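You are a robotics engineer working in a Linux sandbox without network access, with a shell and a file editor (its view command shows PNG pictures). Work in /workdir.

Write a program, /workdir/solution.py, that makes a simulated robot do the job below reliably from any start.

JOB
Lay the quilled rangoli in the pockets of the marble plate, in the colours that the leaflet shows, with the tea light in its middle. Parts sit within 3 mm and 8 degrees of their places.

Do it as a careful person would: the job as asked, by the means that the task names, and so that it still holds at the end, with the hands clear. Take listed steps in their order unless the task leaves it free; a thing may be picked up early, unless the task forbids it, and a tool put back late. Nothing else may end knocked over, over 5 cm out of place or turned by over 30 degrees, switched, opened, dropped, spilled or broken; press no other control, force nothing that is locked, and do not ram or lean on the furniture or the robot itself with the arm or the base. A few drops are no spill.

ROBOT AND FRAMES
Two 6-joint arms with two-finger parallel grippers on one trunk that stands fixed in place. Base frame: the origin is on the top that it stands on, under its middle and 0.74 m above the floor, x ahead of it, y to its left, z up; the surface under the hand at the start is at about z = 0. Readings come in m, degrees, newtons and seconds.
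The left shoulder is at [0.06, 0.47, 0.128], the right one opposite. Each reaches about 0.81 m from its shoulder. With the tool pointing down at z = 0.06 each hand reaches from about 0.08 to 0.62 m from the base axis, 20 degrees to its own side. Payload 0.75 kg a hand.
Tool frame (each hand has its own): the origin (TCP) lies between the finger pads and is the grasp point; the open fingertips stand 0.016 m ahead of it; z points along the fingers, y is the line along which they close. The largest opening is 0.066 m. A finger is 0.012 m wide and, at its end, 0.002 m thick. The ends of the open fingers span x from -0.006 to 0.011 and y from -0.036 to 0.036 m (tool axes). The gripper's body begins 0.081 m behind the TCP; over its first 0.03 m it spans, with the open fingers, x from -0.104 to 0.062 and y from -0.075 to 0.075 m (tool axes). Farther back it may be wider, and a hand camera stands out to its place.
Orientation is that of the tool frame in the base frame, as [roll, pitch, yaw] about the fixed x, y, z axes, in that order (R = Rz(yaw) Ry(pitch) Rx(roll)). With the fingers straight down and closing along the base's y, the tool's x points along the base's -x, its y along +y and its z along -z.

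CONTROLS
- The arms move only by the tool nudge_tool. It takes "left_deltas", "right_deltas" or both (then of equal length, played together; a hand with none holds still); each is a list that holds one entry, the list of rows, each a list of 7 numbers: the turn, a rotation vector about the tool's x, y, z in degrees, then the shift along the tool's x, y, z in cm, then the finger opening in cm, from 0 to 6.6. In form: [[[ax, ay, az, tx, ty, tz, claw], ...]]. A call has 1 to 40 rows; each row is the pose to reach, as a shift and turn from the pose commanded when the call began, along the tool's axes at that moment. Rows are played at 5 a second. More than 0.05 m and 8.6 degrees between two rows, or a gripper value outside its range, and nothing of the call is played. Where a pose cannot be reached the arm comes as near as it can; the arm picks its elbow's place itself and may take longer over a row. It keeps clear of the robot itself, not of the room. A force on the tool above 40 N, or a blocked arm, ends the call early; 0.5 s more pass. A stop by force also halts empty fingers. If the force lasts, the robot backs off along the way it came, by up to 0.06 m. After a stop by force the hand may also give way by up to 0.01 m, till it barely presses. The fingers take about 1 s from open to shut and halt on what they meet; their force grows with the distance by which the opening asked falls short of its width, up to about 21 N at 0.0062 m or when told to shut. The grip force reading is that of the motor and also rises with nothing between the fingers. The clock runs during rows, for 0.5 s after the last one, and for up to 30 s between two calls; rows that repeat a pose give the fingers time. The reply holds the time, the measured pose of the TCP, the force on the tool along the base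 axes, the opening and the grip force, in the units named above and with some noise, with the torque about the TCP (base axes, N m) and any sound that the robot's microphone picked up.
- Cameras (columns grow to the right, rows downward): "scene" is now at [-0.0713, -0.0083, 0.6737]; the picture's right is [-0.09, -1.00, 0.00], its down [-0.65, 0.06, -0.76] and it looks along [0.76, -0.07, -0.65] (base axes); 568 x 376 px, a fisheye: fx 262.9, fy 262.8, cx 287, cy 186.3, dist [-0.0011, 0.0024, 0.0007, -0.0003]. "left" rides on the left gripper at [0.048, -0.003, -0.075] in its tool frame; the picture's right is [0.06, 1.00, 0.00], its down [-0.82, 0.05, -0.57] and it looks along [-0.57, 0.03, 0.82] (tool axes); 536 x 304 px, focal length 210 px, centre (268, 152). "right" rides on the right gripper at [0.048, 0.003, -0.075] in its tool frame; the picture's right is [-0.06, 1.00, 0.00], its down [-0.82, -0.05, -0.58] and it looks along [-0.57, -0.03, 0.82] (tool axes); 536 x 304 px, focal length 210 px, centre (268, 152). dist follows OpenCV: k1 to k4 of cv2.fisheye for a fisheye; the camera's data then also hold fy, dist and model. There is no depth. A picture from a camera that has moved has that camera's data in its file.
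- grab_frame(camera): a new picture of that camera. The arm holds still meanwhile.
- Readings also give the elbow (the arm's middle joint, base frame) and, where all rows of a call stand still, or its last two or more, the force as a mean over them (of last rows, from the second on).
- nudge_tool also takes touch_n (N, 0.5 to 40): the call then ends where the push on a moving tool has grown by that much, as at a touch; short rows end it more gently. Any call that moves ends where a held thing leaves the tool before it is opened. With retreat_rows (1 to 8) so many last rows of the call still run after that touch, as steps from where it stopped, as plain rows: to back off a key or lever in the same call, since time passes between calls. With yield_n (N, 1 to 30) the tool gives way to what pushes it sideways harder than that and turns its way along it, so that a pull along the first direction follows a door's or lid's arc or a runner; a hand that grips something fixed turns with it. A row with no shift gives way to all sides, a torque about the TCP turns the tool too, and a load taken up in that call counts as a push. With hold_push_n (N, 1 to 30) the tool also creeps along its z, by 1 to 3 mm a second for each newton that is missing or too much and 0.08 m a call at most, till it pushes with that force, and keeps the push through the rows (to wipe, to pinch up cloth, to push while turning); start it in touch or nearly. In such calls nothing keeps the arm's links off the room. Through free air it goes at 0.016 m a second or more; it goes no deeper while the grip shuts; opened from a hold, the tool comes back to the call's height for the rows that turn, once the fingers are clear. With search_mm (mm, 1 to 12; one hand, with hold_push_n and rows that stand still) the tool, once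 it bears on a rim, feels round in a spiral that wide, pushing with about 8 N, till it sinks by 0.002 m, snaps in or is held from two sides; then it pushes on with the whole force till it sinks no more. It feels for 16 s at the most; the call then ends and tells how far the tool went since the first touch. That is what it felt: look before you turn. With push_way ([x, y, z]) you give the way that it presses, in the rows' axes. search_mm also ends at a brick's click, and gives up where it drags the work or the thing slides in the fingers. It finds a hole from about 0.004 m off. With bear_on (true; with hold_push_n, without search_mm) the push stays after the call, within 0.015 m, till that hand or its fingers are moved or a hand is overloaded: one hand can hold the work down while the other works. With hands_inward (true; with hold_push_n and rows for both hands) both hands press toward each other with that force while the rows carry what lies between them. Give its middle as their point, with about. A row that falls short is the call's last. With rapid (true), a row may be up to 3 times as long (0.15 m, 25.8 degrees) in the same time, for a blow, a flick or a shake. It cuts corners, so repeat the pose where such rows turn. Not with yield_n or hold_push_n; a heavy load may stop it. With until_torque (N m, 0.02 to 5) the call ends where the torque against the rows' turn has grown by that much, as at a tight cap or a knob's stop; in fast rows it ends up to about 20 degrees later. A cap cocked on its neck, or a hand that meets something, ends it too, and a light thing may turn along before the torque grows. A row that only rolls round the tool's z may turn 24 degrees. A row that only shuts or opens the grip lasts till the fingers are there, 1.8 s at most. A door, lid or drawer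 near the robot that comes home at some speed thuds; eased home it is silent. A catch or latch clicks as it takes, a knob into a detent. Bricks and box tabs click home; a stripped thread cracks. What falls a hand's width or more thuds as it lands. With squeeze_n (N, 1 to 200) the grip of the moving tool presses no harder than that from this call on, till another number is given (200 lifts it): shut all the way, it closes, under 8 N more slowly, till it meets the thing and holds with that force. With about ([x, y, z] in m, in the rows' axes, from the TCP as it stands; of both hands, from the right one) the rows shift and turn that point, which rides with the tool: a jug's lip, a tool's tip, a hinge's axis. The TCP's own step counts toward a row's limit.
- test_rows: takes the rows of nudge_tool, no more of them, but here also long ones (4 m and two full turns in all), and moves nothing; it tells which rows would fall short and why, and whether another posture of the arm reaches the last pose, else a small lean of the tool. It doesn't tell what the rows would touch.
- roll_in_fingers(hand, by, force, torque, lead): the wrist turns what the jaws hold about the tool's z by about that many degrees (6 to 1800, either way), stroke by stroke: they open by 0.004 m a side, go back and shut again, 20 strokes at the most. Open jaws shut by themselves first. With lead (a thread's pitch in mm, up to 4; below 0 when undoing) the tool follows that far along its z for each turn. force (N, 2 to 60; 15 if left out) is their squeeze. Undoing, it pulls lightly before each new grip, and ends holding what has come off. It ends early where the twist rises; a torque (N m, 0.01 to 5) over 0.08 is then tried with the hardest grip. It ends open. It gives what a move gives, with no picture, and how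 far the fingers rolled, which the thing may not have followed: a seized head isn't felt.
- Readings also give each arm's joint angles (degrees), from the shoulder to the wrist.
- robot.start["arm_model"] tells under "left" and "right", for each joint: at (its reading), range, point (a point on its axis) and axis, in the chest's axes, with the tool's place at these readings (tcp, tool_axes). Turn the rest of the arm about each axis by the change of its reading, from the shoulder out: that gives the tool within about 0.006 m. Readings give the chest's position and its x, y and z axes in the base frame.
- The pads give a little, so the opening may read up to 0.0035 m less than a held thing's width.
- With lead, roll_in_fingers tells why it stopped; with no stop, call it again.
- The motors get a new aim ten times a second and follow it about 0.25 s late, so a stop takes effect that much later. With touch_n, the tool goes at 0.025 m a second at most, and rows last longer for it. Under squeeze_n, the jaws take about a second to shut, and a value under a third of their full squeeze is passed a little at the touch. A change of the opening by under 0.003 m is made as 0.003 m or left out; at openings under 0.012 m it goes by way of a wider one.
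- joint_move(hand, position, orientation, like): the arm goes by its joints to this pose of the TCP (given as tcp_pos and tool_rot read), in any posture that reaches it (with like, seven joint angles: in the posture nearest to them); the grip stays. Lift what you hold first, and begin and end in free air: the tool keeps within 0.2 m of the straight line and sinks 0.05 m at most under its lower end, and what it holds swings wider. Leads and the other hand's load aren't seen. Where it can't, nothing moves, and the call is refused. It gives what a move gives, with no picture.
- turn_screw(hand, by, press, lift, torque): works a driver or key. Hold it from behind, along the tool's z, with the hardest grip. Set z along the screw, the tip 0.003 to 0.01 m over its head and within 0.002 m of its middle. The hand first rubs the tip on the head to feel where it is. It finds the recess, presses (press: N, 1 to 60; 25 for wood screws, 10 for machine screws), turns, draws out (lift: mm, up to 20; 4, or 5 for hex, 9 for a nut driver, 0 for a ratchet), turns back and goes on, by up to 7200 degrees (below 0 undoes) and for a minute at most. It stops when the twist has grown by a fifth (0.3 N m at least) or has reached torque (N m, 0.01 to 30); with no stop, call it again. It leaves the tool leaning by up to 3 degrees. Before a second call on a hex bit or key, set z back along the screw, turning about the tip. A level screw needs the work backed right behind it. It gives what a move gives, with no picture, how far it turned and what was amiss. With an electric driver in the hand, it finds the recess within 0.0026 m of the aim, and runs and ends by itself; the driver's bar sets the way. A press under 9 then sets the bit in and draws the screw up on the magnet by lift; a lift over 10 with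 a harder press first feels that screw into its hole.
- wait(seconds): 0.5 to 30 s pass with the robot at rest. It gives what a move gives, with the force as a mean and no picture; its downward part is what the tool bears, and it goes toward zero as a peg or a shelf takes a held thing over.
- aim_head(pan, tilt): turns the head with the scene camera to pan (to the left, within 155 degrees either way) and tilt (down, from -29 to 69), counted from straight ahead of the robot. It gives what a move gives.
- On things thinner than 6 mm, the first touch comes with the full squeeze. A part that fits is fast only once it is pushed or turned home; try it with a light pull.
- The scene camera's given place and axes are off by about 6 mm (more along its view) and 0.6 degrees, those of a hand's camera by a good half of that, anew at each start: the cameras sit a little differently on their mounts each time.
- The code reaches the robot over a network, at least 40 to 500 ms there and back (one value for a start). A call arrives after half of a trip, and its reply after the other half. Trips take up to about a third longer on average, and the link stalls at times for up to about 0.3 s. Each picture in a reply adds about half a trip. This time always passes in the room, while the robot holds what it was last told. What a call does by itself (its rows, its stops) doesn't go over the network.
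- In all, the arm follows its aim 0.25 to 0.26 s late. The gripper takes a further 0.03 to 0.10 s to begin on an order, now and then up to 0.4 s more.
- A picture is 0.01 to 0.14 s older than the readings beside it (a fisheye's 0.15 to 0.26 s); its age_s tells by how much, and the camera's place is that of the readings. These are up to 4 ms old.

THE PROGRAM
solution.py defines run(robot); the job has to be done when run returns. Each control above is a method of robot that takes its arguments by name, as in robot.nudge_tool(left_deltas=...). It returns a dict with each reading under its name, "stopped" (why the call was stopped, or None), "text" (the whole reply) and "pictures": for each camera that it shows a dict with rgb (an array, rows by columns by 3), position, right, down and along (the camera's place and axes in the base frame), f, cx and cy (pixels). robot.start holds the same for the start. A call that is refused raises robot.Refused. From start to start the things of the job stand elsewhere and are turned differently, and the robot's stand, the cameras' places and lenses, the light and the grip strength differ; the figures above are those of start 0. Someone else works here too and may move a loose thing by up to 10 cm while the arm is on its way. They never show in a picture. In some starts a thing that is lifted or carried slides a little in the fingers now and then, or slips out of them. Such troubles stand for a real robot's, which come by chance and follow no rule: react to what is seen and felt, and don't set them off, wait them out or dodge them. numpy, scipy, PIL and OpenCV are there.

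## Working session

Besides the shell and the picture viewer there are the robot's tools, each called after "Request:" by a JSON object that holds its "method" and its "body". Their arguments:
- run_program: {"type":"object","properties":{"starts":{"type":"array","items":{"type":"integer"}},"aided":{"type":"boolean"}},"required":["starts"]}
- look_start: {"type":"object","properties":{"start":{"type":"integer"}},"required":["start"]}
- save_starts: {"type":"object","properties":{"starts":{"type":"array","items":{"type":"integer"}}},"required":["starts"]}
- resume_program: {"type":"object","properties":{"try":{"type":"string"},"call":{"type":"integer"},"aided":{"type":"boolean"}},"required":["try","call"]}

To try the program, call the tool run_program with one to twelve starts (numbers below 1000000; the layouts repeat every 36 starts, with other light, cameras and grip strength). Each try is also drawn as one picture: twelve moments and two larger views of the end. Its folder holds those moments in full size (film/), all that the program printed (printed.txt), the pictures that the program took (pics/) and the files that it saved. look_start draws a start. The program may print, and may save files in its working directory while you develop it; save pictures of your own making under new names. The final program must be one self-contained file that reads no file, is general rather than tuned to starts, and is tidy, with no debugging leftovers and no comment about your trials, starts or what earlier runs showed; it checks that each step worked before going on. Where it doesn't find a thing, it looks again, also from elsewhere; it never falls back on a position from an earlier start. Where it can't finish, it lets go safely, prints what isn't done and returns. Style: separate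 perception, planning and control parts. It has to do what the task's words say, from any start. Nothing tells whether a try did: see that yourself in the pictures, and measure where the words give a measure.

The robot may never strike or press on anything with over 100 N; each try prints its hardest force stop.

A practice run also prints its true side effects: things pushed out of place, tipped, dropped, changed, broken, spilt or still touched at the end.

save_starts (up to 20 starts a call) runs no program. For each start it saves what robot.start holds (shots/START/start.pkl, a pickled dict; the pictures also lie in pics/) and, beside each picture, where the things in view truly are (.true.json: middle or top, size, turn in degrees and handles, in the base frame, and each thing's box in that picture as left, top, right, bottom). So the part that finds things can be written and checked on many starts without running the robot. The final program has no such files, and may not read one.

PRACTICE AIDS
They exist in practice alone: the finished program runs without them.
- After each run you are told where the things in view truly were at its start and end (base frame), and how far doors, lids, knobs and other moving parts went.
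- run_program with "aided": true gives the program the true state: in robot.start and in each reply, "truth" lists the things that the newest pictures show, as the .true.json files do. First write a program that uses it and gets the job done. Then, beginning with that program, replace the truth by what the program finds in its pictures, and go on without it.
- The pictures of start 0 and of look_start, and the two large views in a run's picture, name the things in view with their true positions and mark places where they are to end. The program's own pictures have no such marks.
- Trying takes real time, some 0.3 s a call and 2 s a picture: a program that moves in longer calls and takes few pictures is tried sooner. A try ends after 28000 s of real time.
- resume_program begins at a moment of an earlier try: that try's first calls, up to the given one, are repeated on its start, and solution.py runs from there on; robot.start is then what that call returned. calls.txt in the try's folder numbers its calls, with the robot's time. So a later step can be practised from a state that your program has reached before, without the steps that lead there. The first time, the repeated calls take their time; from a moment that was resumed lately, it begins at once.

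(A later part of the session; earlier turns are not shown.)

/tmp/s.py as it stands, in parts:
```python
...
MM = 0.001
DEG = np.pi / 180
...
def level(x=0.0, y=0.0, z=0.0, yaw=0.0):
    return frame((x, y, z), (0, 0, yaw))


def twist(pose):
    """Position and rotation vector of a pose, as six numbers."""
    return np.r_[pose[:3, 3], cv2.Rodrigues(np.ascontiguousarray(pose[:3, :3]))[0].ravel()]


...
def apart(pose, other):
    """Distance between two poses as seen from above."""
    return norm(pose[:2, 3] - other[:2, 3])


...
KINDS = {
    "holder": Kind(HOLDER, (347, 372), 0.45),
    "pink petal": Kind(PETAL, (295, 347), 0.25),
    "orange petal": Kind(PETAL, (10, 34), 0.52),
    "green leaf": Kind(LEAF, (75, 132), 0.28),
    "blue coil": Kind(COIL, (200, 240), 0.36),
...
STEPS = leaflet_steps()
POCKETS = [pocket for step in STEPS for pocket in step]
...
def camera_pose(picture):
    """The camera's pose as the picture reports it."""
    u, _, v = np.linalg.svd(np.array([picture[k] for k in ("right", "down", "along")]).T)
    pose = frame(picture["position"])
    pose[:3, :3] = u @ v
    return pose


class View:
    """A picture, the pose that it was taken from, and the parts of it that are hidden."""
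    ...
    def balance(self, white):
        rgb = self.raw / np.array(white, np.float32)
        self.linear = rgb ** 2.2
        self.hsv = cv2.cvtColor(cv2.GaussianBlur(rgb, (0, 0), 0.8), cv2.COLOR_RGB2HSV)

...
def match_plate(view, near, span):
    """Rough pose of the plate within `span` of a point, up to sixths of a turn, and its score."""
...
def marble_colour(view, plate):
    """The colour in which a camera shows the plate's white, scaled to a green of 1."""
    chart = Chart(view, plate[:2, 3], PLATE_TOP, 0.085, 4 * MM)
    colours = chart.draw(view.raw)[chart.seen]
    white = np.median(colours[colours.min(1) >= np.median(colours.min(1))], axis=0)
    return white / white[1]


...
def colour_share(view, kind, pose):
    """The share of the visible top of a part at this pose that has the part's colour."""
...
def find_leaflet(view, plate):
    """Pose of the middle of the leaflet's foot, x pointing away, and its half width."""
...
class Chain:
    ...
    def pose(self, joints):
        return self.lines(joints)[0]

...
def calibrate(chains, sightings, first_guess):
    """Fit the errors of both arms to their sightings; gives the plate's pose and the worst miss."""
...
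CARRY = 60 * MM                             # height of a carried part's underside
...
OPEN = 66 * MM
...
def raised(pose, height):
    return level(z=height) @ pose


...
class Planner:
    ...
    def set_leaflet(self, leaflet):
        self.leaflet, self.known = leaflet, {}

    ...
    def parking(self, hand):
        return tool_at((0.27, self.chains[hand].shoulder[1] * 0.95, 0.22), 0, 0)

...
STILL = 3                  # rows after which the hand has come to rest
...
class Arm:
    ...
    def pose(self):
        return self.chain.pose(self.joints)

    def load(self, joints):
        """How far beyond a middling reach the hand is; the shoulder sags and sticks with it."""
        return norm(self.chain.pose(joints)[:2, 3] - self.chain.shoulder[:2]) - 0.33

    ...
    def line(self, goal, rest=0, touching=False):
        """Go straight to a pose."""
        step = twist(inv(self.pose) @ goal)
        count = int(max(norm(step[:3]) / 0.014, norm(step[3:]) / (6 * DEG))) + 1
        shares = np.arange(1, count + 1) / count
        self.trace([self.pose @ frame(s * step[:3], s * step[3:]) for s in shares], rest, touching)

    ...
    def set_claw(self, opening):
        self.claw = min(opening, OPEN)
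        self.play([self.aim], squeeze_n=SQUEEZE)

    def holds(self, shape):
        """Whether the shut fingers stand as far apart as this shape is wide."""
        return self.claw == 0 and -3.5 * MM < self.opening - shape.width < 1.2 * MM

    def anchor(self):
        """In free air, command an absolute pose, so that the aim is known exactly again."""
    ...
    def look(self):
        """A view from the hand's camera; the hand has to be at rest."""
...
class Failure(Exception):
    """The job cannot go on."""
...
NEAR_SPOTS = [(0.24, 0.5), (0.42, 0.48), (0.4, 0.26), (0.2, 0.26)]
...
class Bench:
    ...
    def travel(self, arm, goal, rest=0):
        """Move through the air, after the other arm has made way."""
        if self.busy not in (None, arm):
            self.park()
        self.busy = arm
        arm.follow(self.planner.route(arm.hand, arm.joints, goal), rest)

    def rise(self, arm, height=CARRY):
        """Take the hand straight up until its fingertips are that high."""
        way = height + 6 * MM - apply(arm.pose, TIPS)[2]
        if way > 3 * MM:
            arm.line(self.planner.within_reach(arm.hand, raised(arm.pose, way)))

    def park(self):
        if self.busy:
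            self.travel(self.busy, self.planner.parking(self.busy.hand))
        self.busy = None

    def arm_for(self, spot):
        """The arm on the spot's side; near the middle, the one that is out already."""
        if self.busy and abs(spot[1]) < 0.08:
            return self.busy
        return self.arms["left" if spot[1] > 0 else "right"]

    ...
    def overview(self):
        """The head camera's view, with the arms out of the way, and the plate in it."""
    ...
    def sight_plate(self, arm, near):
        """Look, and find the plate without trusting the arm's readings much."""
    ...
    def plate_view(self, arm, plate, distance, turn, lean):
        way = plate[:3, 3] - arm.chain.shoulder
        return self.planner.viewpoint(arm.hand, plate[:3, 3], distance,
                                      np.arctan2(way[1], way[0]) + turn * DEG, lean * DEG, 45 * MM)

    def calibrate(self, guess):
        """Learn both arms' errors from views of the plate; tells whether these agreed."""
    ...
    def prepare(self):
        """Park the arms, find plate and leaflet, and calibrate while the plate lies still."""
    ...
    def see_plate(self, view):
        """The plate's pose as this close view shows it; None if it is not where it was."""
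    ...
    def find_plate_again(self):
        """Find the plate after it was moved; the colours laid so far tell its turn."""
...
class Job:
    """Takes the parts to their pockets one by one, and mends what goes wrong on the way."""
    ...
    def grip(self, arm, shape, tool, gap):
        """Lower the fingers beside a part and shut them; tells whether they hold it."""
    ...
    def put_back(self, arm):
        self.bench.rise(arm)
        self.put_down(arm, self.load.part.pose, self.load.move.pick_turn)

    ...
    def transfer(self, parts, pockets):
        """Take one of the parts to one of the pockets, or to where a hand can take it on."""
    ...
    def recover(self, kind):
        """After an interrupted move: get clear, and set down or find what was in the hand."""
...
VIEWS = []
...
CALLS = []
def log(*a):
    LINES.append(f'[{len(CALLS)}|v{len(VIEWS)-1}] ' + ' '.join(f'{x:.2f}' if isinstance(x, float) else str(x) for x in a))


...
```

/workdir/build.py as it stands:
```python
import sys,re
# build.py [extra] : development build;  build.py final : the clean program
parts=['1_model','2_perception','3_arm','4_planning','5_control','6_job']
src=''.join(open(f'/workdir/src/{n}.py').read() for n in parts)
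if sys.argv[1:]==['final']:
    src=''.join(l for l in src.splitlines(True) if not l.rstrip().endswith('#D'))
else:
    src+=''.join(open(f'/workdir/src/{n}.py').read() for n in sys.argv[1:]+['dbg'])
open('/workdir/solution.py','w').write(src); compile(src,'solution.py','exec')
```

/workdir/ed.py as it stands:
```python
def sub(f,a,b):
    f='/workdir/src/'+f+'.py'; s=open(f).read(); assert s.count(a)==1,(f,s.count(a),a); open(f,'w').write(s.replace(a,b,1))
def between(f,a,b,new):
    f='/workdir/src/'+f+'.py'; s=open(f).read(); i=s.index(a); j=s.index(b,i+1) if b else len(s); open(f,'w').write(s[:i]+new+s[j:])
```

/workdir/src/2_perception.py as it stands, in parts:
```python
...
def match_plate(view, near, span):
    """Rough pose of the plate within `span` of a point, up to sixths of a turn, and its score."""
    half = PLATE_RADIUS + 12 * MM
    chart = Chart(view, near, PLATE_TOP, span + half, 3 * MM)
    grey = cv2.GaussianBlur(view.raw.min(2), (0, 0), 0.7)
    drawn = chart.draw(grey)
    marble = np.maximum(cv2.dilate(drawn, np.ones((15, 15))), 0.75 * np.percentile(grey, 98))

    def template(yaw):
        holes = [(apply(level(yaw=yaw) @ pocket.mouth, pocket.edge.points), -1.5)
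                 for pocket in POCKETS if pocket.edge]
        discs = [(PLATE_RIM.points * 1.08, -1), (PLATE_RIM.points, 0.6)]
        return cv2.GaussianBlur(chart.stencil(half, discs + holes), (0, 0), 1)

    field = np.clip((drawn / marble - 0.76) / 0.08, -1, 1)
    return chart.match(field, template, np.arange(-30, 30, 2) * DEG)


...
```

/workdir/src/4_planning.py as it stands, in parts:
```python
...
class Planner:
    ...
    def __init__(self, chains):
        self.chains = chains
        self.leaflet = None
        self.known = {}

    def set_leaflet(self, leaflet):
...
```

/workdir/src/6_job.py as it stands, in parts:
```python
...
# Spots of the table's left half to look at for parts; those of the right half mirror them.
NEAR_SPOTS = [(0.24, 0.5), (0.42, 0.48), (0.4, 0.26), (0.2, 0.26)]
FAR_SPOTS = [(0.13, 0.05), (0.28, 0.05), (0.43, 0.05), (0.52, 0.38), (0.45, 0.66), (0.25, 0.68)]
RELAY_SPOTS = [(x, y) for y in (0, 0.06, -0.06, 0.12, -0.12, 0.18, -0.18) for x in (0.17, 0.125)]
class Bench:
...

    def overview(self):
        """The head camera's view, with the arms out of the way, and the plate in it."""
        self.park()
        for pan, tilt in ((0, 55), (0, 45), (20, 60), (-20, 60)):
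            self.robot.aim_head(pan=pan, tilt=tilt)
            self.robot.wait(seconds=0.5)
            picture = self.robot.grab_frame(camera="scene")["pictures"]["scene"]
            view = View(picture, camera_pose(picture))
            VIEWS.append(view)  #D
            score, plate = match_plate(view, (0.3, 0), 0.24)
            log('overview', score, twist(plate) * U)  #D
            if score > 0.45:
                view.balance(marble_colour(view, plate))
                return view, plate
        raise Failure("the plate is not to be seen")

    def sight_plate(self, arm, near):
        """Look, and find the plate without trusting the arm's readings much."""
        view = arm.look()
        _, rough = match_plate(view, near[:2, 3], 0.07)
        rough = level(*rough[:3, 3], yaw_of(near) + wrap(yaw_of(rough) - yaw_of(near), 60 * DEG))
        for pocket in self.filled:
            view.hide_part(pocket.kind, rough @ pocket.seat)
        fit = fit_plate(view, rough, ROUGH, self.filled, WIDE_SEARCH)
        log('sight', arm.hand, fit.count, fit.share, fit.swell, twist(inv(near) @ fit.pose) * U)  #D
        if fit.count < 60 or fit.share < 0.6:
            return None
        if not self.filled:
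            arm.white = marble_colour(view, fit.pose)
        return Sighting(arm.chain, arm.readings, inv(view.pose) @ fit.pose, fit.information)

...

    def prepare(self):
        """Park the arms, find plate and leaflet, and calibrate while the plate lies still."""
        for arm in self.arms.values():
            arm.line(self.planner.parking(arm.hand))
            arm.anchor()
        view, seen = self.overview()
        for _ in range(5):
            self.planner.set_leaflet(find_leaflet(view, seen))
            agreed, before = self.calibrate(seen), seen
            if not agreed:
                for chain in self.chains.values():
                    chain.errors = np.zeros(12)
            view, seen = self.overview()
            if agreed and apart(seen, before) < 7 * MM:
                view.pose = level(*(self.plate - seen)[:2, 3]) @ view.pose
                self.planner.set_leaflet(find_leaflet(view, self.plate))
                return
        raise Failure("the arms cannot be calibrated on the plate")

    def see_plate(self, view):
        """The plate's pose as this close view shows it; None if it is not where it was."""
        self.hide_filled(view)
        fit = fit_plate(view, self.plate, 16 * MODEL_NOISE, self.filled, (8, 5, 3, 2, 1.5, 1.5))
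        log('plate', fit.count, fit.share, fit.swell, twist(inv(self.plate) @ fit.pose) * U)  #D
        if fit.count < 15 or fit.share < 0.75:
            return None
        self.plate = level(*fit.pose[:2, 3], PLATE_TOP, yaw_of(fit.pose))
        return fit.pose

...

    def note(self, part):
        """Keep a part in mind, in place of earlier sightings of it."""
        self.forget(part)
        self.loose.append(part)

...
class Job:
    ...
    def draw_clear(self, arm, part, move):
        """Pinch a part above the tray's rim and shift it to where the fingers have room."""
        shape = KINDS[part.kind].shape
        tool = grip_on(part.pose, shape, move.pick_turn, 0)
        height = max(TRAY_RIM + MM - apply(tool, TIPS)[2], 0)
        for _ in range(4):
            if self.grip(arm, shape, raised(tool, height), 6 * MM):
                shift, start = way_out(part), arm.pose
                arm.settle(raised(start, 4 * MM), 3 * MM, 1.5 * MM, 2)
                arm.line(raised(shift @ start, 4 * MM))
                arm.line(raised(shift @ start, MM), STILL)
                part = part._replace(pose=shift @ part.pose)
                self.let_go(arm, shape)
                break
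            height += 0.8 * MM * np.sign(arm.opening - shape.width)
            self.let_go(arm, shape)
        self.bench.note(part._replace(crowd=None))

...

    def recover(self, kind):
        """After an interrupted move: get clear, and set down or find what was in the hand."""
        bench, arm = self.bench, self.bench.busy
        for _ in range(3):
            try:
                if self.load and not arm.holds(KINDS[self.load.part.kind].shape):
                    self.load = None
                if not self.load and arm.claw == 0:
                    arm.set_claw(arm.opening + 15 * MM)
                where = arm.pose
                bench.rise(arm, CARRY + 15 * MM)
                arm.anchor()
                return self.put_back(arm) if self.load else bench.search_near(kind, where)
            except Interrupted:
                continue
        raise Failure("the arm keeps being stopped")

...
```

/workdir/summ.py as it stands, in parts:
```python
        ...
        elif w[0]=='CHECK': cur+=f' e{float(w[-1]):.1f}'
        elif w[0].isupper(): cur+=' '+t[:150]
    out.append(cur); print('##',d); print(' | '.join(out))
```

```bash
cd /workdir && cp -r src src_c3 && python3 - <<'EOF'
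from ed import *
sub('6_job','''NEAR_SPOTS = [(0.24, 0.5), (0.42, 0.48), (0.4, 0.26), (0.2, 0.26)]
FAR_SPOTS = [(0.13, 0.05), (0.28, 0.05), (0.43, 0.05), (0.52, 0.38), (0.45, 0.66), (0.25, 0.68)]''',
'''NEAR_SPOTS = [(0.26, 0.54), (0.44, 0.44), (0.34, 0.36), (0.22, 0.3), (0.16, 0.14)]
FAR_SPOTS = [(0.13, 0.04), (0.28, 0.04), (0.42, 0.15), (0.5, 0.36), (0.38, 0.64), (0.16, 0.64)]''')
sub('2_perception','np.arange(-30, 30, 2) * DEG','np.arange(-14, 46, 2) * DEG')
sub('4_planning','''        self.leaflet = None
        self.known = {}
''','''        self.leaflet = level(1.0), 0.0          # out of reach, until it has been seen
        self.known = {}
''')
between('6_job','    def overview(self):','    def sight_plate(','''    def overview(self, with_leaflet=False):
        """The head camera's view, with the arms out of the way, and the plate in it."""
        self.park()
        for pan, tilt in ((0, 55), (0, 45), (20, 60), (-20, 60)):
            self.robot.aim_head(pan=pan, tilt=tilt)
            self.robot.wait(seconds=0.5)
            picture = self.robot.grab_frame(camera="scene")["pictures"]["scene"]
            view = View(picture, camera_pose(picture))
            VIEWS.append(view)  #D
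            score, plate = match_plate(view, (0.3, 0), 0.24)
            log('overview', score, twist(plate) * U)  #D
            if score > 0.45:
                view.balance(marble_colour(view, plate))
                if not with_leaflet or find_leaflet(view, plate):
                    return view, plate
        raise Failure("the plate or the leaflet is not to be seen")

''')
between('6_job','    def prepare(self):','    def see_plate(','''    def prepare(self):
        """Park the arms, find plate and leaflet, and calibrate while the plate lies still."""
        for arm in self.arms.values():
            self.busy = arm
            arm.line(self.planner.parking(arm.hand))
            arm.anchor()
        self.busy = None
        view, seen = self.overview(with_leaflet=True)
        for _ in range(5):
            self.planner.set_leaflet(find_leaflet(view, seen))
            agreed, before = self.calibrate(seen), seen
            if not agreed:
                for chain in self.chains.values():
                    chain.errors = np.zeros(12)
            view, seen = self.overview(with_leaflet=True)
            if agreed and apart(seen, before) < 7 * MM:
                view.pose = level(*(self.plate - seen)[:2, 3]) @ view.pose
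                self.planner.set_leaflet(find_leaflet(view, self.plate) or self.planner.leaflet)
                return
        raise Failure("the arms cannot be calibrated on the plate")

''')
sub('6_job','''    def note(self, part):''','''    def review(self):
        """Look at the whole plate from two sides; a part that shows in neither is not laid."""
        arm, shares = self.arm_for(self.plate[:2, 3]), []
        arm.claw = OPEN
        for turn in (0, 60 * np.sign(arm.chain.shoulder[1])):
            for _ in range(2):
                self.travel(arm, self.plate_view(arm, self.plate, 0.27, turn, 12), STILL)
                view = arm.look()
                _, seen = match_plate(view, self.plate[:2, 3], 0.03)
                if apart(seen, self.plate) < 6 * MM:
                    break
                self.find_plate_again()
            shares.append([colour_share(view, p.kind, self.plate @ p.seat) for p in self.filled])
        log('REVIEW', np.array(shares).round(1).tolist())  #D
        for pocket, share in zip(list(self.filled), np.fmax(*shares)):
            if share < 0.4:
                self.filled.remove(pocket)

    def note(self, part):''')
sub('6_job','''        for _ in range(4):
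            if self.grip(arm, shape, raised(tool, height), 6 * MM):''','''        for gap in np.array([6, 6, 3, 2.5]) * MM:
            if self.grip(arm, shape, raised(tool, height), gap):''')
between('6_job','    def recover(self, kind):',None,'''    def get_clear(self):
        """After an interrupted move: lift the hand away and set down what it still holds."""
        bench, arm = self.bench, self.bench.busy
        for _ in range(3):
            try:
                if self.load and not arm.holds(KINDS[self.load.part.kind].shape):
                    self.load = None
                if not self.load and arm.claw == 0:
                    arm.set_claw(arm.opening + 15 * MM)
                bench.rise(arm, CARRY + 15 * MM)
                arm.anchor()
                if self.load:
                    self.put_back(arm)
                return
            except Interrupted:
                continue
        raise Failure("the arm keeps being stopped")

    def persist(self, action, *arguments):
        """Do something, and anew after getting clear whenever one of its moves is stopped."""
        for _ in range(4):
            try:
                return action(*arguments)
            except Interrupted as stop:
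                log('INTERRUPTED', stop, self.bench.busy.opening * 1000, self.bench.busy.pose[:3, 3] * 1000)  #D
                reason = stop
                self.get_clear()
        raise Failure(f"a move keeps being stopped ({reason})")

    def do_step(self, step):
        bench, kind = self.bench, step[0].kind
        for _ in range(8 + 5 * len(step)):
            pockets = [pocket for pocket in step if pocket not in bench.filled]
            parts = pockets and self.persist(bench.candidates, kind, len(pockets))
            if not parts:
                return
            try:
                self.transfer(parts, pockets)
            except Interrupted as stop:
                log('INTERRUPTED', stop, self.bench.busy.opening * 1000, self.bench.busy.pose[:3, 3] * 1000)  #D
                where, known = bench.busy.pose, len(bench.loose)
                self.get_clear()
                if len(bench.loose) == known:
                    self.persist(bench.search_near, kind, where)

    def do(self):
        bench = self.bench
        self.persist(bench.prepare)
        self.persist(bench.survey, NEAR_SPOTS)
        for _ in range(3):
            for step in STEPS:
                if step[0].edge or POCKETS[0] in bench.filled:
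                    self.do_step(step)
            self.persist(bench.review)
            if not self.undone():
                return
            bench.loose, bench.mistaken = [], []

    def undone(self):
        return [pocket.kind for pocket in POCKETS if pocket not in self.bench.filled]

    def finish(self):
        """Leave the hands empty and out of the way."""
        if self.bench.busy:
            self.get_clear()
            self.persist(self.bench.park)


def run(robot):
    job = Job(robot)
    for stage in (job.do, job.finish):
        try:
            stage()
        except (Failure, robot.Refused) as trouble:
            print("Cannot go on:", trouble)
    print("Not laid: " + ", ".join(job.undone()) if job.undone() else "The rangoli is laid.")
''')
EOF
cat > src/exp3.py <<'EOF'


_lu, _chk = Job.line_up, Job.check


def _truth(n, p, tag):
    for c in CALLS[n:]:
        if c[0] == 'grab_frame':
            T = [t for t in c[2].get('truth', []) if 'plate' not in t['name'] and norm(np.array(t['centre'][:2]) - p[:2, 3]) < 0.015]
            for t in T:
                log(tag, t['tilt'], t['foot_top_z'], 'est', p[2, 3] * 1000, (np.array(t['centre'][:2]) - p[:2, 3]) * 1000)
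            return


def lu(self, arm, pocket):
    n = len(CALLS)
    r = _lu(self, arm, pocket)
    _truth(n, arm.pose @ self.load.held, 'inhand')
    return r


def chk(self, arm, pocket):
    n = len(CALLS)
    _chk(self, arm, pocket)
    _truth(n, self.bench.plate @ pocket.seat, 'laid')


Job.line_up, Job.check = lu, chk
EOF
python3 - <<'EOF'
s=open('/workdir/summ.py').read()
s=s.replace("        elif w[0].isupper()","""        elif w[0] in('inhand','laid'):
            if float(w[1])>2: cur+=f' {w[0].upper()}TILT{w[1]}'
        elif w[0]=='REVIEW':
            import numpy as np; a=np.fmax(*eval(t[7:].replace('nan','np.nan'))); cur+=f' REVIEW min {np.nanmin(a):.1f} nan {np.isnan(a).sum()} argmin {np.nanargmin(a)}'
        elif w[0].isupper()""")
open('/workdir/summ.py','w').write(s)
EOF
python3 build.py exp3
```

```text
(no output)
```

Request:
{"method": "run_program", "body": {"starts": [1,3,4,5,11,16], "aided": true}}

```text
start 1: the program did not end by itself; ended at 741 s after 394 calls; force stops 0; side effects: none; picture: runs/014_start1/film.png
truly, at the start (base frame, m): marble rangoli plate middle [0.295, 0.04, 0.007], turned -88.0 degrees; large quilled petal middle [0.377, 0.31, 0.012], turned -88.0 degrees; large quilled leaf middle [0.223, 0.505, 0.008], turned 92.0 degrees; large quilled coil middle [0.35, 0.255, 0.012], turned -149.0 degrees; large quilled petal middle [0.272, 0.258, 0.012], turned -94.0 degrees; large quilled leaf middle [0.445, 0.33, 0.012], turned -94.0 degrees; large quilled coil middle [0.253, 0.33, 0.012], turned -28.0 degrees; large quilled petal middle [0.345, 0.495, 0.008], turned 166.0 degrees; large quilled leaf middle [0.447, 0.406, 0.012], turned 81.0 degrees; large quilled coil middle [0.309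, 0.342, 0.012], turned -5.0 degrees; large quilled petal middle [0.331, -0.169, 0.012], turned 101.0 degrees; large quilled leaf middle [0.274, -0.245, 0.012], turned -80.0 degrees; large quilled coil middle [0.331, -0.321, 0.012], turned -90.0 degrees; large quilled petal middle [0.274, -0.169, 0.012], turned 95.0 degrees; large quilled leaf middle [0.331, -0.245, 0.012], turned -88.0 degrees; large quilled coil middle [0.274, -0.321, 0.012], turned -96.0 degrees
truly, at the end (base frame, m): marble rangoli plate middle [0.295, 0.04, 0.007], turned -88.0 degrees; large quilled petal middle [0.353, 0.042, 0.017], turned 3.0 degrees; large quilled leaf middle [0.223, 0.505, 0.008], turned 92.0 degrees; large quilled coil middle [0.35, 0.255, 0.012], turned -149.0 degrees; large quilled petal middle [0.323, 0.091, 0.017], turned 62.0 degrees; large quilled leaf middle [0.216, 0.081, 0.017], turned -26.0 degrees; large quilled coil middle [0.253, 0.33, 0.012], turned -28.0 degrees; large quilled petal middle [0.264, 0.089, 0.017], turned 122.0 degrees; large quilled leaf middle [0.292, 0.13, 0.017], turned 92.0 degrees; large quilled coil middle [0.309, 0.342, 0.012], turned -5.0 degrees; large quilled petal middle [0.236, 0.037, 0.017], turned -177.0 degrees; large quilled leaf middle [0.298, -0.05, 0.017], turned -88.0 degrees; large quilled coil middle [0.331, -0.321, 0.012], turned -90.0 degrees; large quilled petal middle [0.267, -0.012, 0.017], turned -118.0 degrees; large quilled leaf middle [0.22, -0.008, 0.017], turned -146.0 degrees; large quilled coil middle [0.274, -0.321, 0.012], turned -96.0 degrees

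start 3: the program ran to its end; ended at 1195 s after 585 calls; force stops 0; side effects: none; picture: runs/014_start3/film.png
truly, at the start (base frame, m): marble rangoli plate middle [0.357, 0.051, 0.007], turned -94.0 degrees; large quilled petal middle [0.359, 0.344, 0.012], turned 38.0 degrees; large quilled leaf middle [0.256, 0.366, 0.012], turned -100.0 degrees; large quilled coil middle [0.389, 0.259, 0.012], turned 84.0 degrees; large quilled petal middle [0.274, 0.259, 0.012], turned -93.0 degrees; large quilled leaf middle [0.446, 0.335, 0.012], turned -93.0 degrees; large quilled coil middle [0.286, 0.485, 0.008], turned -58.0 degrees; large quilled petal middle [0.389, 0.492, 0.008], turned -98.0 degrees; large quilled leaf middle [0.446, 0.411, 0.012], turned 83.0 degrees; large quilled coil middle [0.216, 0.437, 0.008], turned 5.0 degrees; large quilled petal middle [0.331, -0.169, 0.012], turned 101.0 degrees; large quilled leaf middle [0.274, -0.245, 0.012], turned -80.0 degrees; large quilled coil middle [0.331, -0.321, 0.012], turned -90.0 degrees; large quilled petal middle [0.274, -0.169, 0.012], turned 95.0 degrees; large quilled leaf middle [0.331, -0.245, 0.012], turned -88.0 degrees; large quilled coil middle [0.274, -0.321, 0.012], turned -96.0 degrees
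truly, at the end (base frame, m): marble rangoli plate middle [0.357, 0.051, 0.007], turned -94.0 degrees; large quilled petal middle [0.416, 0.046, 0.017], turned -3.0 degrees; large quilled leaf middle [0.438, 0.09, 0.017], turned -154.0 degrees; large quilled coil middle [0.313, 0.141, 0.017], turned 50.0 degrees; large quilled petal middle [0.389, 0.1, 0.017], turned 56.0 degrees; large quilled leaf middle [0.283, 0.101, 0.017], turned -34.0 degrees; large quilled coil middle [0.414, 0.134, 0.017], turned 113.0 degrees; large quilled petal middle [0.332, 0.103, 0.017], turned 115.0 degrees; large quilled leaf middle [0.363, 0.14, 0.017], turned -93.0 degrees; large quilled coil middle [0.458, 0.043, 0.017], turned -179.0 degrees; large quilled petal middle [0.299, 0.056, 0.017], turned 175.0 degrees; large quilled leaf middle [0.351, -0.038, 0.017], turned -93.0 degrees; large quilled coil middle [0.401, -0.041, 0.017], turned -29.0 degrees; large quilled petal middle [0.325, 0.002, 0.017], turned -125.0 degrees; large quilled leaf middle [0.276, 0.012, 0.017], turned -154.0 degrees; large quilled coil middle [0.3, -0.033, 0.017], turned -69.0 degrees
The rangoli is laid.
cpu 167 calls 585 views 117

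start 4: the program ran to its end; ended at 1170 s after 606 calls; force stops 0; side effects: none; picture: runs/014_start4/film.png
truly, at the start (base frame, m): marble rangoli plate middle [0.292, -0.102, 0.007], turned -96.0 degrees; large quilled petal middle [0.302, 0.159, 0.012], turned -41.0 degrees; large quilled leaf middle [0.237, 0.247, 0.012], turned -103.0 degrees; large quilled coil middle [0.335, 0.364, 0.008], turned 119.0 degrees; large quilled petal middle [0.224, 0.109, 0.012], turned -93.0 degrees; large quilled leaf middle [0.396, 0.185, 0.012], turned -93.0 degrees; large quilled coil middle [0.301, 0.286, 0.012], turned -159.0 degrees; large quilled petal middle [0.217, 0.358, 0.008], turned 60.0 degrees; large quilled leaf middle [0.396, 0.261, 0.012], turned 83.0 degrees; large quilled coil middle [0.246, 0.158, 0.012], turned 103.0 degrees; large quilled petal middle [0.281, -0.319, 0.012], turned 101.0 degrees; large quilled leaf middle [0.224, -0.395, 0.012], turned -80.0 degrees; large quilled coil middle [0.281, -0.471, 0.012], turned -90.0 degrees; large quilled petal middle [0.224, -0.319, 0.012], turned 95.0 degrees; large quilled leaf middle [0.281, -0.395, 0.012], turned -88.0 degrees; large quilled coil middle [0.224, -0.471, 0.012], turned -96.0 degrees
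truly, at the end (base frame, m): marble rangoli plate middle [0.292, -0.102, 0.007], turned -96.0 degrees; large quilled petal middle [0.257, -0.15, 0.017], turned -126.0 degrees; large quilled leaf middle [0.22, -0.049, 0.017], turned -35.0 degrees; large quilled coil middle [0.393, -0.113, 0.017], turned 121.0 degrees; large quilled petal middle [0.316, -0.156, 0.017], turned -67.0 degrees; large quilled leaf middle [0.374, -0.066, 0.017], turned -157.0 degrees; large quilled coil middle [0.352, -0.021, 0.019], turned 127.0 degrees; large quilled petal middle [0.269, -0.048, 0.017], turned 115.0 degrees; large quilled leaf middle [0.302, -0.013, 0.017], turned 83.0 degrees; large quilled coil middle [0.251, -0.01, 0.017], turned 98.0 degrees; large quilled petal middle [0.327, -0.054, 0.017], turned 53.0 degrees; large quilled leaf middle [0.21, -0.138, 0.017], turned -156.0 degrees; large quilled coil middle [0.192, -0.091, 0.017], turned -71.0 degrees; large quilled petal middle [0.351, -0.108, 0.017], turned -7.0 degrees; large quilled leaf middle [0.282, -0.191, 0.017], turned -97.0 degrees; large quilled coil middle [0.233, -0.183, 0.017], turned -43.0 degrees
The rangoli is laid.
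cpu 177 calls 606 views 123

start 5: the program ran to its end; ended at 1409 s after 661 calls; force stops 0; side effects: none; picture: runs/014_start5/film.png
truly, at the start (base frame, m): marble rangoli plate middle [0.333, -0.054, 0.007], turned -171.0 degrees; large quilled petal middle [0.3, 0.231, 0.012], turned 58.0 degrees; large quilled leaf middle [0.377, 0.236, 0.012], turned -95.0 degrees; large quilled coil middle [0.389, 0.159, 0.012], turned 84.0 degrees; large quilled petal middle [0.274, 0.159, 0.012], turned -93.0 degrees; large quilled leaf middle [0.446, 0.235, 0.012], turned -93.0 degrees; large quilled coil middle [0.238, 0.415, 0.008], turned 163.0 degrees; large quilled petal middle [0.35, 0.328, 0.012], turned -20.0 degrees; large quilled leaf middle [0.446, 0.311, 0.012], turned 83.0 degrees; large quilled coil middle [0.331, 0.159, 0.012], turned -92.0 degrees; large quilled petal middle [0.331, -0.269, 0.012], turned 101.0 degrees; large quilled leaf middle [0.274, -0.345, 0.012], turned -80.0 degrees; large quilled coil middle [0.331, -0.421, 0.012], turned -90.0 degrees; large quilled petal middle [0.274, -0.269, 0.012], turned 95.0 degrees; large quilled leaf middle [0.331, -0.345, 0.012], turned -88.0 degrees; large quilled coil middle [0.274, -0.421, 0.012], turned -96.0 degrees
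truly, at the end (base frame, m): marble rangoli plate middle [0.333, -0.054, 0.007], turned -171.0 degrees; large quilled petal middle [0.278, -0.034, 0.017], turned 160.0 degrees; large quilled leaf middle [0.364, 0.03, 0.017], turned -110.0 degrees; large quilled coil middle [0.238, -0.018, 0.017], turned 69.0 degrees; large quilled petal middle [0.324, 0.004, 0.017], turned 100.0 degrees; large quilled leaf middle [0.276, 0.015, 0.017], turned -50.0 degrees; large quilled coil middle [0.317, 0.046, 0.017], turned 137.0 degrees; large quilled petal middle [0.343, -0.111, 0.017], turned -81.0 degrees; large quilled leaf middle [0.244, -0.068, 0.017], turned 9.0 degrees; large quilled coil middle [0.411, 0.011, 0.017], turned -147.0 degrees; large quilled petal middle [0.288, -0.091, 0.017], turned -141.0 degrees; large quilled leaf middle [0.301, -0.138, 0.017], turned -111.0 degrees; large quilled coil middle [0.255, -0.118, 0.017], turned -26.0 degrees; large quilled petal middle [0.379, -0.017, 0.017], turned 39.0 degrees; large quilled leaf middle [0.39, -0.123, 0.017], turned -52.0 degrees; large quilled coil middle [0.349, -0.154, 0.017], turned -22.0 degrees
Not laid: holder, tea light
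cpu 206 calls 661 views 185

start 11: the simulator could not run this start; take another

start 16: the program ran to its end; ended at 1386 s after 627 calls; force stops 0; side effects: none; picture: runs/014_start16/film.png
truly, at the start (base frame, m): marble rangoli plate middle [0.336, 0.111, 0.007], turned -89.0 degrees; large quilled petal middle [0.222, 0.558, 0.008], turned 121.0 degrees; large quilled leaf middle [0.271, 0.427, 0.012], turned -101.0 degrees; large quilled coil middle [0.321, 0.311, 0.012], turned -34.0 degrees; large quilled petal middle [0.274, 0.309, 0.012], turned -93.0 degrees; large quilled leaf middle [0.446, 0.385, 0.012], turned -93.0 degrees; large quilled coil middle [0.327, 0.359, 0.012], turned -24.0 degrees; large quilled petal middle [0.33, 0.476, 0.012], turned 125.0 degrees; large quilled leaf middle [0.446, 0.461, 0.012], turned 83.0 degrees; large quilled coil middle [0.349, 0.404, 0.012], turned 149.0 degrees; large quilled petal middle [0.316, -0.127, 0.012], turned 113.0 degrees; large quilled leaf middle [0.276, -0.213, 0.012], turned -68.0 degrees; large quilled coil middle [0.347, -0.275, 0.012], turned -78.0 degrees; large quilled petal middle [0.26, -0.139, 0.012], turned 107.0 degrees; large quilled leaf middle [0.332, -0.201, 0.012], turned -76.0 degrees; large quilled coil middle [0.292, -0.287, 0.012], turned -84.0 degrees
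truly, at the end (base frame, m): marble rangoli plate middle [0.336, 0.111, 0.007], turned -89.0 degrees; large quilled petal middle [0.394, 0.112, 0.017], turned 1.0 degrees; large quilled leaf middle [0.413, 0.157, 0.017], turned 31.0 degrees; large quilled coil middle [0.436, 0.112, 0.017], turned -29.0 degrees; large quilled petal middle [0.365, 0.162, 0.017], turned 60.0 degrees; large quilled leaf middle [0.257, 0.156, 0.017], turned -30.0 degrees; large quilled coil middle [0.385, 0.2, 0.017], turned -89.0 degrees; large quilled petal middle [0.306, 0.162, 0.017], turned 120.0 degrees; large quilled leaf middle [0.335, 0.202, 0.017], turned -90.0 degrees; large quilled coil middle [0.284, 0.199, 0.017], turned 89.0 degrees; large quilled petal middle [0.278, 0.111, 0.017], turned -179.0 degrees; large quilled leaf middle [0.415, 0.067, 0.017], turned -28.0 degrees; large quilled coil middle [0.387, 0.024, 0.017], turned -12.0 degrees; large quilled petal middle [0.307, 0.061, 0.017], turned -120.0 degrees; large quilled leaf middle [0.259, 0.067, 0.017], turned -151.0 degrees; large quilled coil middle [0.286, 0.024, 0.017], turned -55.0 degrees
The rangoli is laid.
cpu 172 calls 627 views 142
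```

```bash
cd /workdir; python3 summ.py 014; ls runs/014_start1; tail -5 runs/014_start1/calls.txt | cut -c1-300; cat runs/014_start1/printed.txt | tail
```

```text
## runs/014_start16
 ov0.85 calib 0.70 ov0.85 | v25 hol>0r c6 L-21 g55 p4o3o3o2o2o1 e0.9 | v29 pin>2l c0 g26 p-1 e1.4 | v33 pin>1l c1 g26 p2o-1 e1.7 | v37 pin>3r c2 L-8 | v39 pin>3r c2 L-8 room11 g26 p-0 e1.0 | v43 ora>4l c1 g26 p-0 e2.2 | v47 ora>5l c7 L-21 g26 p2o1o-0 e0.8 | v51 ora>6r c7 L21 g26 p1o-2 e1.1 | v55 gre>9l c0 g18 p-1 e1.4 | v59 gre>8l c0 g18 p-1 e1.2 | v63 gre>7l c1 g18 p2o-2 e1.1 | v67 gre>11r c1 L-8 g18 p4o0 e1.3 | v71 gre>10r c1 L-8 g18 p2o0 e1.0 ov0.89 | v76 gre>12r c1 RELAY g18 | v78 gre>12l c0 g18 p1o1o-0 e0.6 | v82 blu>14l c0 g22 p-1 e0.8 | v86 blu>13l c1 L-8 g22 p0 e0.9 | v90 blu>15r c0 g22 p-1 e0.4 | v94 yel>18r c3 L-15 g22 held(0.69 -0.5,-0.1,-0.0,0) p4o-0 e0.7 | v98 yel>17r c4 L-15 g22 p5o1 e0.8 | v102 yel>16l c0 insp(0.87,0.45) ov0.89 | v105 yel>16r c0 RELAY insp(0.59,0.17) ov0.89 | v107 yel>16r c0 RELAY insp(0.59,0.16) look look look look look look look look look look look look look look look look look look look look look look | v130 yel>16l c0 g22 p3o0 e1.1 | v134 tea>19r c6 L-21 insp(0.71,0.99) room-4 | v135 tea>19r c14 L-21 g37 held(0.63 0.0,-0.1,0.1,0) p6h1 e0.4 REVIEW min 0.6 nan 0 argmin 0
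## runs/014_start3
 ov0.85 calib 1.11 ov0.85 | v25 hol>0r c2 L-15 g55 p1o1o1o1o2o1 e1.7 | v29 pin>2l c0 g26 p1 e1.0 LAIDTILT6 | v33 pin>1l c1 L-8 g26 p1o1o-1 e1.3 | v37 pin>3r c1 g26 p-1 e0.9 | v41 ora>4l c1 g26 p0 e1.8 | v45 ora>6r c2 L8 g26 p1 e1.2 | v49 ora>5r c3 L8 g26 p3o-0 e1.4 | v53 gre>9l c0 g18 p-1 e0.9 | v57 gre>8l c0 g18 p3o1 e0.8 | v61 gre>7l c1 room10 | v62 gre>7l c3 room10 room10 g18 p2o-1 e1.1 | v66 gre>11r c0 g18 p2o1o1 e0.6 LAIDTILT6 | v70 gre>10r c0 g18 p-0 e0.8 ov0.88 | v75 gre>12r c3 RELAY insp(0.28,1.00) look ov0.88 | v79 gre>12r c3 RELAY g18 | v81 gre>12l c3 L-15 g18 p2o1o-1 e0.6 | v85 blu>14l c0 g22 p4o4o3o-1 e0.2 | v89 blu>13l c3 L15 g22 p3o-0 e0.5 | v93 blu>15r c0 g22 p3o3o0 e0.5 | v97 yel>16l c0 room8 | v98 yel>16l c0 g22 p-1 e0.8 | v102 yel>18r c1 g22 p4o4o2o4o4o-0 e0.6 | v106 yel>17r c1 L-8 g22 p2o2o1 e0.3 | v110 tea>19r c2 L-15 g37 held(0.69 -0.0,0.2,-0.0,0) p3h0 e0.9 REVIEW min 0.5 nan 3 argmin 0
## runs/014_start4
 ov0.86 calib 0.85 ov0.86 | v25 hol>0r c0 g55 p4o2o2o1o0 e0.8 | v29 pin>2l c1 g26 p4o0 e1.1 | v33 pin>1r c0 g26 p2o2o0 e1.2 ov0.87 | v38 pin>3l c0 RELAY g26 | v40 pin>3r c0 g26 held(0.69 -0.7,-0.8,0.1,1) p-1 e0.9 | v44 ora>4r c0 g26 p3o2o1o1o1 e0.5 LAIDTILT6 | v48 ora>5r c1 g26 p0 e1.4 | v52 ora>6r c3 L-15 g26 p-1 e1.2 | v56 gre>8l c1 g18 p1o-0 e0.6 | v60 gre>9l c1 g18 p0 e1.1 | v64 gre>11r c0 g18 p-1 e1.0 | v68 gre>12r c0 insp(-0.05,0.00) look look look | v73 gre>12r c0 g18 p1o1o-1 e0.7 | v77 gre>10r c2 L8 g18 p2o0 e0.9 ov0.89 | v82 gre>7l c1 RELAY g18 | v84 gre>7r c1 L-8 g18 p2o-1 e1.3 | v88 blu>14l c0 g22 p2o3o-1 e0.4 | v92 blu>15r c1 L8 g22 p2o2o-1 e0.3 ov0.89 | v97 blu>13l c0 RELAY insp(0.74,1.00) g22 | v99 blu>13r c0 g22 p1 e0.7 | v103 yel>16l c1 L-8 g22 p-0 e0.5 LAIDTILT17 | v107 yel>18r c0 room8 | v108 yel>17r c0 g22 p4o0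 e0.7 | v112 yel>18r c0 g22 p4o-0 e0.1 | v116 tea>19r c0 g37 held(0.67 0.1,1.1,-0.2,0) p4h1 e1.1 REVIEW min 0.5 nan 1 argmin 0
## runs/014_start5
 ov0.83 calib 1.26 ov0.83 | v25 hol>0r c0 g56 STOPPED stopped in row 10 (right hand): the held thing left the tool; the commanded pose is now the measured one INTERRUPTED stopped in row 10 (right hand): the held thing left the tool; the commanded pose is now the measured one 37.80 [ 366.86 -132.61   92.9 ] look | v28 hol>0r c0 insp(0.86,0.47) look | v30 hol>0r c0 insp(0.76,0.51) look | v32 hol>0r c0 insp(0.76,0.49) look | v34 hol>0r c0 insp(0.75,0.53) look | v36 hol>0r c0 insp(0.86,0.47) look | v38 hol>0r c0 insp(0.85,0.47) look | v40 hol>0r c0 insp(0.74,0.48) look | v42 hol>0r c0 insp(0.85,0.47) look | v44 hol>0r c0 insp(0.86,0.48) look | v46 hol>0r c0 insp(0.86,0.46) look | v48 hol>0r c0 insp(0.86,0.51) look | v50 hol>0r c0 insp(0.87,0.50) look | v52 pin>2l c1 g26 held(0.89 0.3,-0.2,-0.1,-5) p0 e1.0 | v56 pin>3l c10 L-27 g26 p5o2o1 e2.0 | v60 pin>1r c1 L-8 g26 p-1 e1.4 | v64 ora>4l c1 g26 p0 e0.9 | v68 ora>6r c0 g26 p-2 e1.8 | v72 ora>5r c1 g26 p2o-0 e0.7 LAIDTILT6 | v76 gre>8l c0 g18 p-1 e0.9 | v80 gre>7l c1 g18 p1 e1.0 | v84 gre>9l c3 L8 g18 plate(87,1.00,-0.34,-2.25) p3o0 e1.2 | v88 gre>10r c0 g18 p-1 e1.3 | v92 gre>11r c1 g18 p-0 e0.8 | v96 gre>12r c1 L-8 g18 p-1 e1.3 | v100 blu>14l c0 g22 p-0 e0.8 | v104 blu>13l c3 L-8 g22 p-1 e1.0 | v108 blu>15r c0 g22 p0 e1.0 | v112 yel>16l c0 g22 p1 e0.6 | v116 yel>17r c0 g22 p1 e0.7 | v120 yel>18r c1 g22 p-0 e0.5 REVIEW min 0.8 nan 1 argmin 7 look look | v128 hol>0r c0 insp(0.87,0.57) look | v130 hol>0r c0 insp(0.87,0.60) room-0 | v131 hol>0r c8 insp(0.87,0.49) look | v133 hol>0r c0 insp(0.87,0.42) look | v135 hol>0r c0 insp(0.88,0.47) look | v137 hol>0r c0 insp(0.87,0.45) look | v139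 hol>0r c0 insp(0.86,0.45) look | v141 hol>0r c0 insp(0.78,0.45) look | v143 hol>0r c0 insp(0.88,0.50) look | v145 hol>0r c0 insp(0.78,0.46) look | v147 hol>0r c0 insp(0.78,0.47) look | v149 hol>0r c0 insp(0.80,0.57) look | v151 hol>0r c0 insp(0.86,0.46) look REVIEW min 0.8 nan 1 argmin 11 look look | v157 hol>0r c0 insp(0.89,0.62) room-0 | v158 hol>0r c8 insp(0.86,0.45) look | v160 hol>0r c0 insp(0.87,0.56) look | v162 hol>0r c0 insp(0.88,0.44) look | v164 hol>0r c0 insp(0.88,0.48) look | v166 hol>0r c0 insp(0.88,0.54) look | v168 hol>0r c0 insp(0.87,0.47) look | v170 hol>0r c0 insp(0.78,0.45) look | v172 hol>0r c0 insp(0.88,0.57) look | v174 hol>0r c0 insp(0.87,0.55) look | v176 hol>0r c0 insp(0.86,0.44) look | v178 hol>0r c0 insp(0.87,0.45) look | v180 hol>0r c0 insp(0.87,0.53) look REVIEW min 0.8 nan 1 argmin 11
calls.txt
film
film.png
pics
printed.txt
solution.py
390 734.5 s grab_frame
391 737.9 s nudge_tool
392 738.1 s grab_frame
393 741.0 s nudge_tool
394 741.2 s grab_frame
```

```bash
cd /workdir && free -m; cat /sys/fs/cgroup/memory.max 2>/dev/null; dmesg 2>/dev/null | tail -3; grep -h "laid\|inhand" runs/014_start*/trace.txt | awk '$3>0' ; sed -n '/v103\] ==/,/v107\] ==/p' runs/014_start4/trace.txt | cut -c1-160;  sed -n '/v29\] ==/,/v33\] ==/p' runs/014_start3/trace.txt | cut -c1-160; sed -n '/v44\] ==/,/v48\] ==/p' runs/014_start4/trace.txt | cut -c1-160
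```

```text
               total        used        free      shared  buff/cache   available
Mem:            3984         321        3583          13         301        3663
Swap:              0           0           0
[102|v32] inhand 1 [0.035, 0.05] est 32.95 [ 3.4  -2.81]
[125|v36] inhand 1 [0.032, 0.048] est 32.39 [-7.66  4.6 ]
[156|v42] inhand 1 [0.034, 0.049] est 33.95 [ 4.63 11.41]
[179|v46] inhand 1 [0.035, 0.051] est 35.19 [-3.32 -2.96]
[275|v62] inhand 1 [0.037, 0.053] est 35.42 [-0.21  5.29]
[343|v74] inhand 1 [0.033, 0.048] est 34.08 [2.11 3.8 ]
[413|v85] inhand 1 [0.034, 0.05] est 33.48 [-0.6   3.81]
[434|v89] inhand 1 [0.034, 0.05] est 34.56 [0.14 4.83]
[457|v93] inhand 1 [0.033, 0.048] est 33.98 [2.33 4.62]
[113|v33] laid 6 [0.009, 0.028] est 10.00 [ 6.93 -8.31]
[174|v44] inhand 1 [0.034, 0.049] est 33.82 [-1.03 -5.99]
[328|v70] laid 6 [0.009, 0.029] est 10.00 [4.5  0.94]
[339|v73] inhand 1 [0.033, 0.049] est 35.04 [4.93 0.2 ]
[444|v92] inhand 1 [0.032, 0.048] est 32.83 [3.92 0.49]
[496|v101] inhand 1 [0.034, 0.049] est 34.03 [ 3.58 -0.77]
[122|v36] inhand 1 [0.033, 0.049] est 33.30 [-10.1   -1.34]
[191|v47] inhand 1 [0.032, 0.047] est 31.83 [-5.41 -8.14]
[205|v48] laid 6 [0.009, 0.028] est 10.00 [-5.03 -8.02]
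[527|v107] laid 17 [0.007, 0.031] est 10.00 [-0.72 -2.26]
[209|v67] inhand 1 [0.03, 0.045] est 29.66 [-1.61 -6.93]
[266|v76] laid 6 [0.009, 0.028] est 10.00 [3.48 7.01]
[325|v87] inhand 1 [0.033, 0.048] est 33.28 [-5.24  3.72]
[462|v111] inhand 1 [0.031, 0.047] est 31.53 [-3.25  1.42]
[484|v115] inhand 1 [0.035, 0.05] est 36.22 [-1.71  0.99]
[506|v119] inhand 1 [0.032, 0.048] est 32.44 [-3.58  2.02]
[504|v103] == yellow coil [301.01 287.48   2.  ] pocket 16 left 1.35 -8.00 
[507|v104] inspect yellow coil 0.75 64 1.00 0.18 [302.15 287.69   4.02  -0.02  -0.     0.  ]
[507|v104] room 12.65
[509|v105] inspect yellow coil 0.80 63 0.98 0.15 [302.01 287.54   3.97  -0.03  -0.03   0.  ]
[509|v105] room 12.65
[510|v105]     settle [ 0.04 -0.4   1.99]
[511|v105]     settle [-0.57 -0.42  0.75]
[512|v105]     settle [ 0.78 -0.08  0.05]
[513|v105] grip 22.10 [-0.41  1.13  1.03  0.05 -0.3  -0.09]
[517|v106] held 36 0.88 0.09 [-0.73 -0.01 -0.03  0.04  0.21 -0.  ] y -0.37 w 22.10
[517|v106] plate 95 1.00 -0.04 [-0.23  0.68  0.07 -0.1   0.02 -0.12]
[517|v106] inhand 0 [0.032, 0.047] est 32.18 [-0.98 -2.49]
[518|v106]   down [-0.77 -0.79  7.84 -0.13  0.21  0.16]
[519|v106]   trim [-0.62 -0.7   7.55 -0.04  0.16  0.17]
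[520|v106]   trim [-0.34 -0.8   6.75 -0.04  0.16  0.17]
[521|v106]   trim [ 0.05 -0.57  5.05  0.04  0.13 -0.43]
[522|v106]   press [ 0.97 -0.74 -0.29 -0.03 -0.42  0.04] [0. 0.]
[526|v107] plate 85 1.00 -0.12 [-0.26  0.1   0.15 -0.06  0.08 -0.02]
[526|v107] CHECK yellow coil 42 0.66 0.31 [-0.59 -0.35  0.15 -0.45  0.96 -0.  ] error 0.51
[527|v107] laid 17 [0.007, 0.031] est 10.00 [-0.72 -2.26]
[527|v107] == yellow coil [ 361.58 -498.92    2.  ] pocket 18 right 0.09 0.00 
[90|v29] == pink petal [385.46 484.61   2.  ] pocket 2 left 0.28 0.00 
[93|v30] inspect pink petal 0.87 96 1.00 -0.48 [385.76 484.62  -0.     0.11  -0.07 -98.91]
[93|v30] room inf
[95|v31] inspect pink petal 0.87 96 1.00 -0.59 [385.69 484.46  -0.17   0.21  -0.04 -98.92]
[95|v31] room inf
[96|v31]     settle [0.82 0.25 0.54]
[97|v31]     settle [-0.66 -0.65 -0.93]
[98|v31]     settle [-0.01  0.57 -0.5 ]
[99|v31] grip 25.80 [-1.83  0.39 -0.01  0.03 -0.1   0.09]
[103|v32] held 57 0.85 0.74 [ 0.27  0.13  0.06 -0.32  0.85 -0.76] y -0.13 w 25.80
[103|v32] plate 246 1.00 -0.04 [ 0.4   0.06 -0.13 -0.09  0.06 -0.21]
[103|v32] inhand 0 [0.033, 0.048] est 33.84 [ 7.11 -8.2 ]
[104|v32]   down [ 1.07  0.86  8.81 -0.03 -0.06 -0.31]
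[105|v32]   trim [-0.12  0.87  8.27  0.06  0.05  0.09]
[106|v32]   trim [-0.61  0.79  6.97  0.07  0.05  0.08]
[107|v32]   trim [-1.32  0.64  6.14 -0.03  0.25  0.07]
[108|v32]   press [ 0.09 -0.19  0.82 -0.21 -0.04 -0.05] [0. 0.]
[112|v33] plate 429 0.98 -0.06 [ 0.11  0.15  0.08 -0.06  0.12  0.02]
[112|v33] CHECK pink petal 75 0.78 0.19 [-0.64 -0.08  0.02 -0.06  2.63  0.8 ] error 0.97
[113|v33] laid 6 [0.009, 0.028] est 10.00 [ 6.93 -8.31]
[113|v33] == pink petal [363.84 349.83   2.  ] pocket 1 left 1.13 -8.00 
[178|v44] == orange petal [ 285.43 -310.95    2.  ] pocket 4 right 0.19 0.00 
[180|v45] inspect orange petal 0.88 96 1.00 1.49 [ 283.98 -310.08    4.04   -0.1    -0.1   102.37]
[180|v45] room 27.55
[182|v46] inspect orange petal 0.89 91 0.95 1.10 [ 284.11 -309.81    4.44   -0.11   -0.17  102.14]
[182|v46] room 27.59
[183|v46]     settle [-0.65 -0.07 -0.8 ]
[184|v46]     settle [-0.24  0.3   0.83]
[185|v46]     settle [-0.92 -0.01 -0.9 ]
[186|v46]     settle [ 0.16  0.14 -0.02]
[187|v46] grip 25.60 [-0.08 -0.97 -0.6   0.06 -0.13  0.25]
[191|v47] held 53 0.77 0.74 [-0.75  0.78  0.09 -0.55 -0.35 -0.53] y 0.78 w 25.60
[191|v47] plate 109 1.00 -0.04 [-1.49 -0.47 -0.58  0.05  0.01 -0.01]
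[191|v47] inhand 1 [0.032, 0.047] est 31.83 [-5.41 -8.14]
[192|v47]   down [-0.37  1.8  11.83 -0.24  0.27  0.15]
[193|v47]   trim [ 0.71 -0.13  5.86  0.28  0.01  0.06]
[194|v47]   trim [-1.49 -0.81  3.53  0.11  0.18 -0.2 ]
[195|v47]   trim [ 0.19 -1.    3.95 -0.    0.08 -0.11]
[196|v47]   press [ 0.17 -0.89  3.26  0.   -0.02 -0.09] [0. 0.]
[197|v47]   circle [-0.2  -0.1   2.28 -0.38  0.07  0.03] [-0.12  0.62]
[198|v47]   circle [-0.14 -0.04  1.42 -0.17 -0.06 -0.35] [0.02 0.69]
[199|v47]   circle [-0.07  0.07  1.08 -0.08  0.07 -0.06] [0.12 0.72]
[200|v47]   circle [ 0.27 -0.03  0.87 -0.08  0.06 -0.17] [0.17 0.67]
[204|v48] plate 176 0.99 -0.07 [ 0.23  0.07 -0.47  0.04  0.14  0.02]
[204|v48] CHECK orange petal 80 0.83 0.39 [ 0.5  -0.09  0.29 -0.39 -2.19 -0.2 ] error 0.47
[205|v48] laid 6 [0.009, 0.028] est 10.00 [-5.03 -8.02]
[205|v48] == orange petal [ 341.43 -310.2     2.  ] pocket 5 right 0.65 0.00 
```

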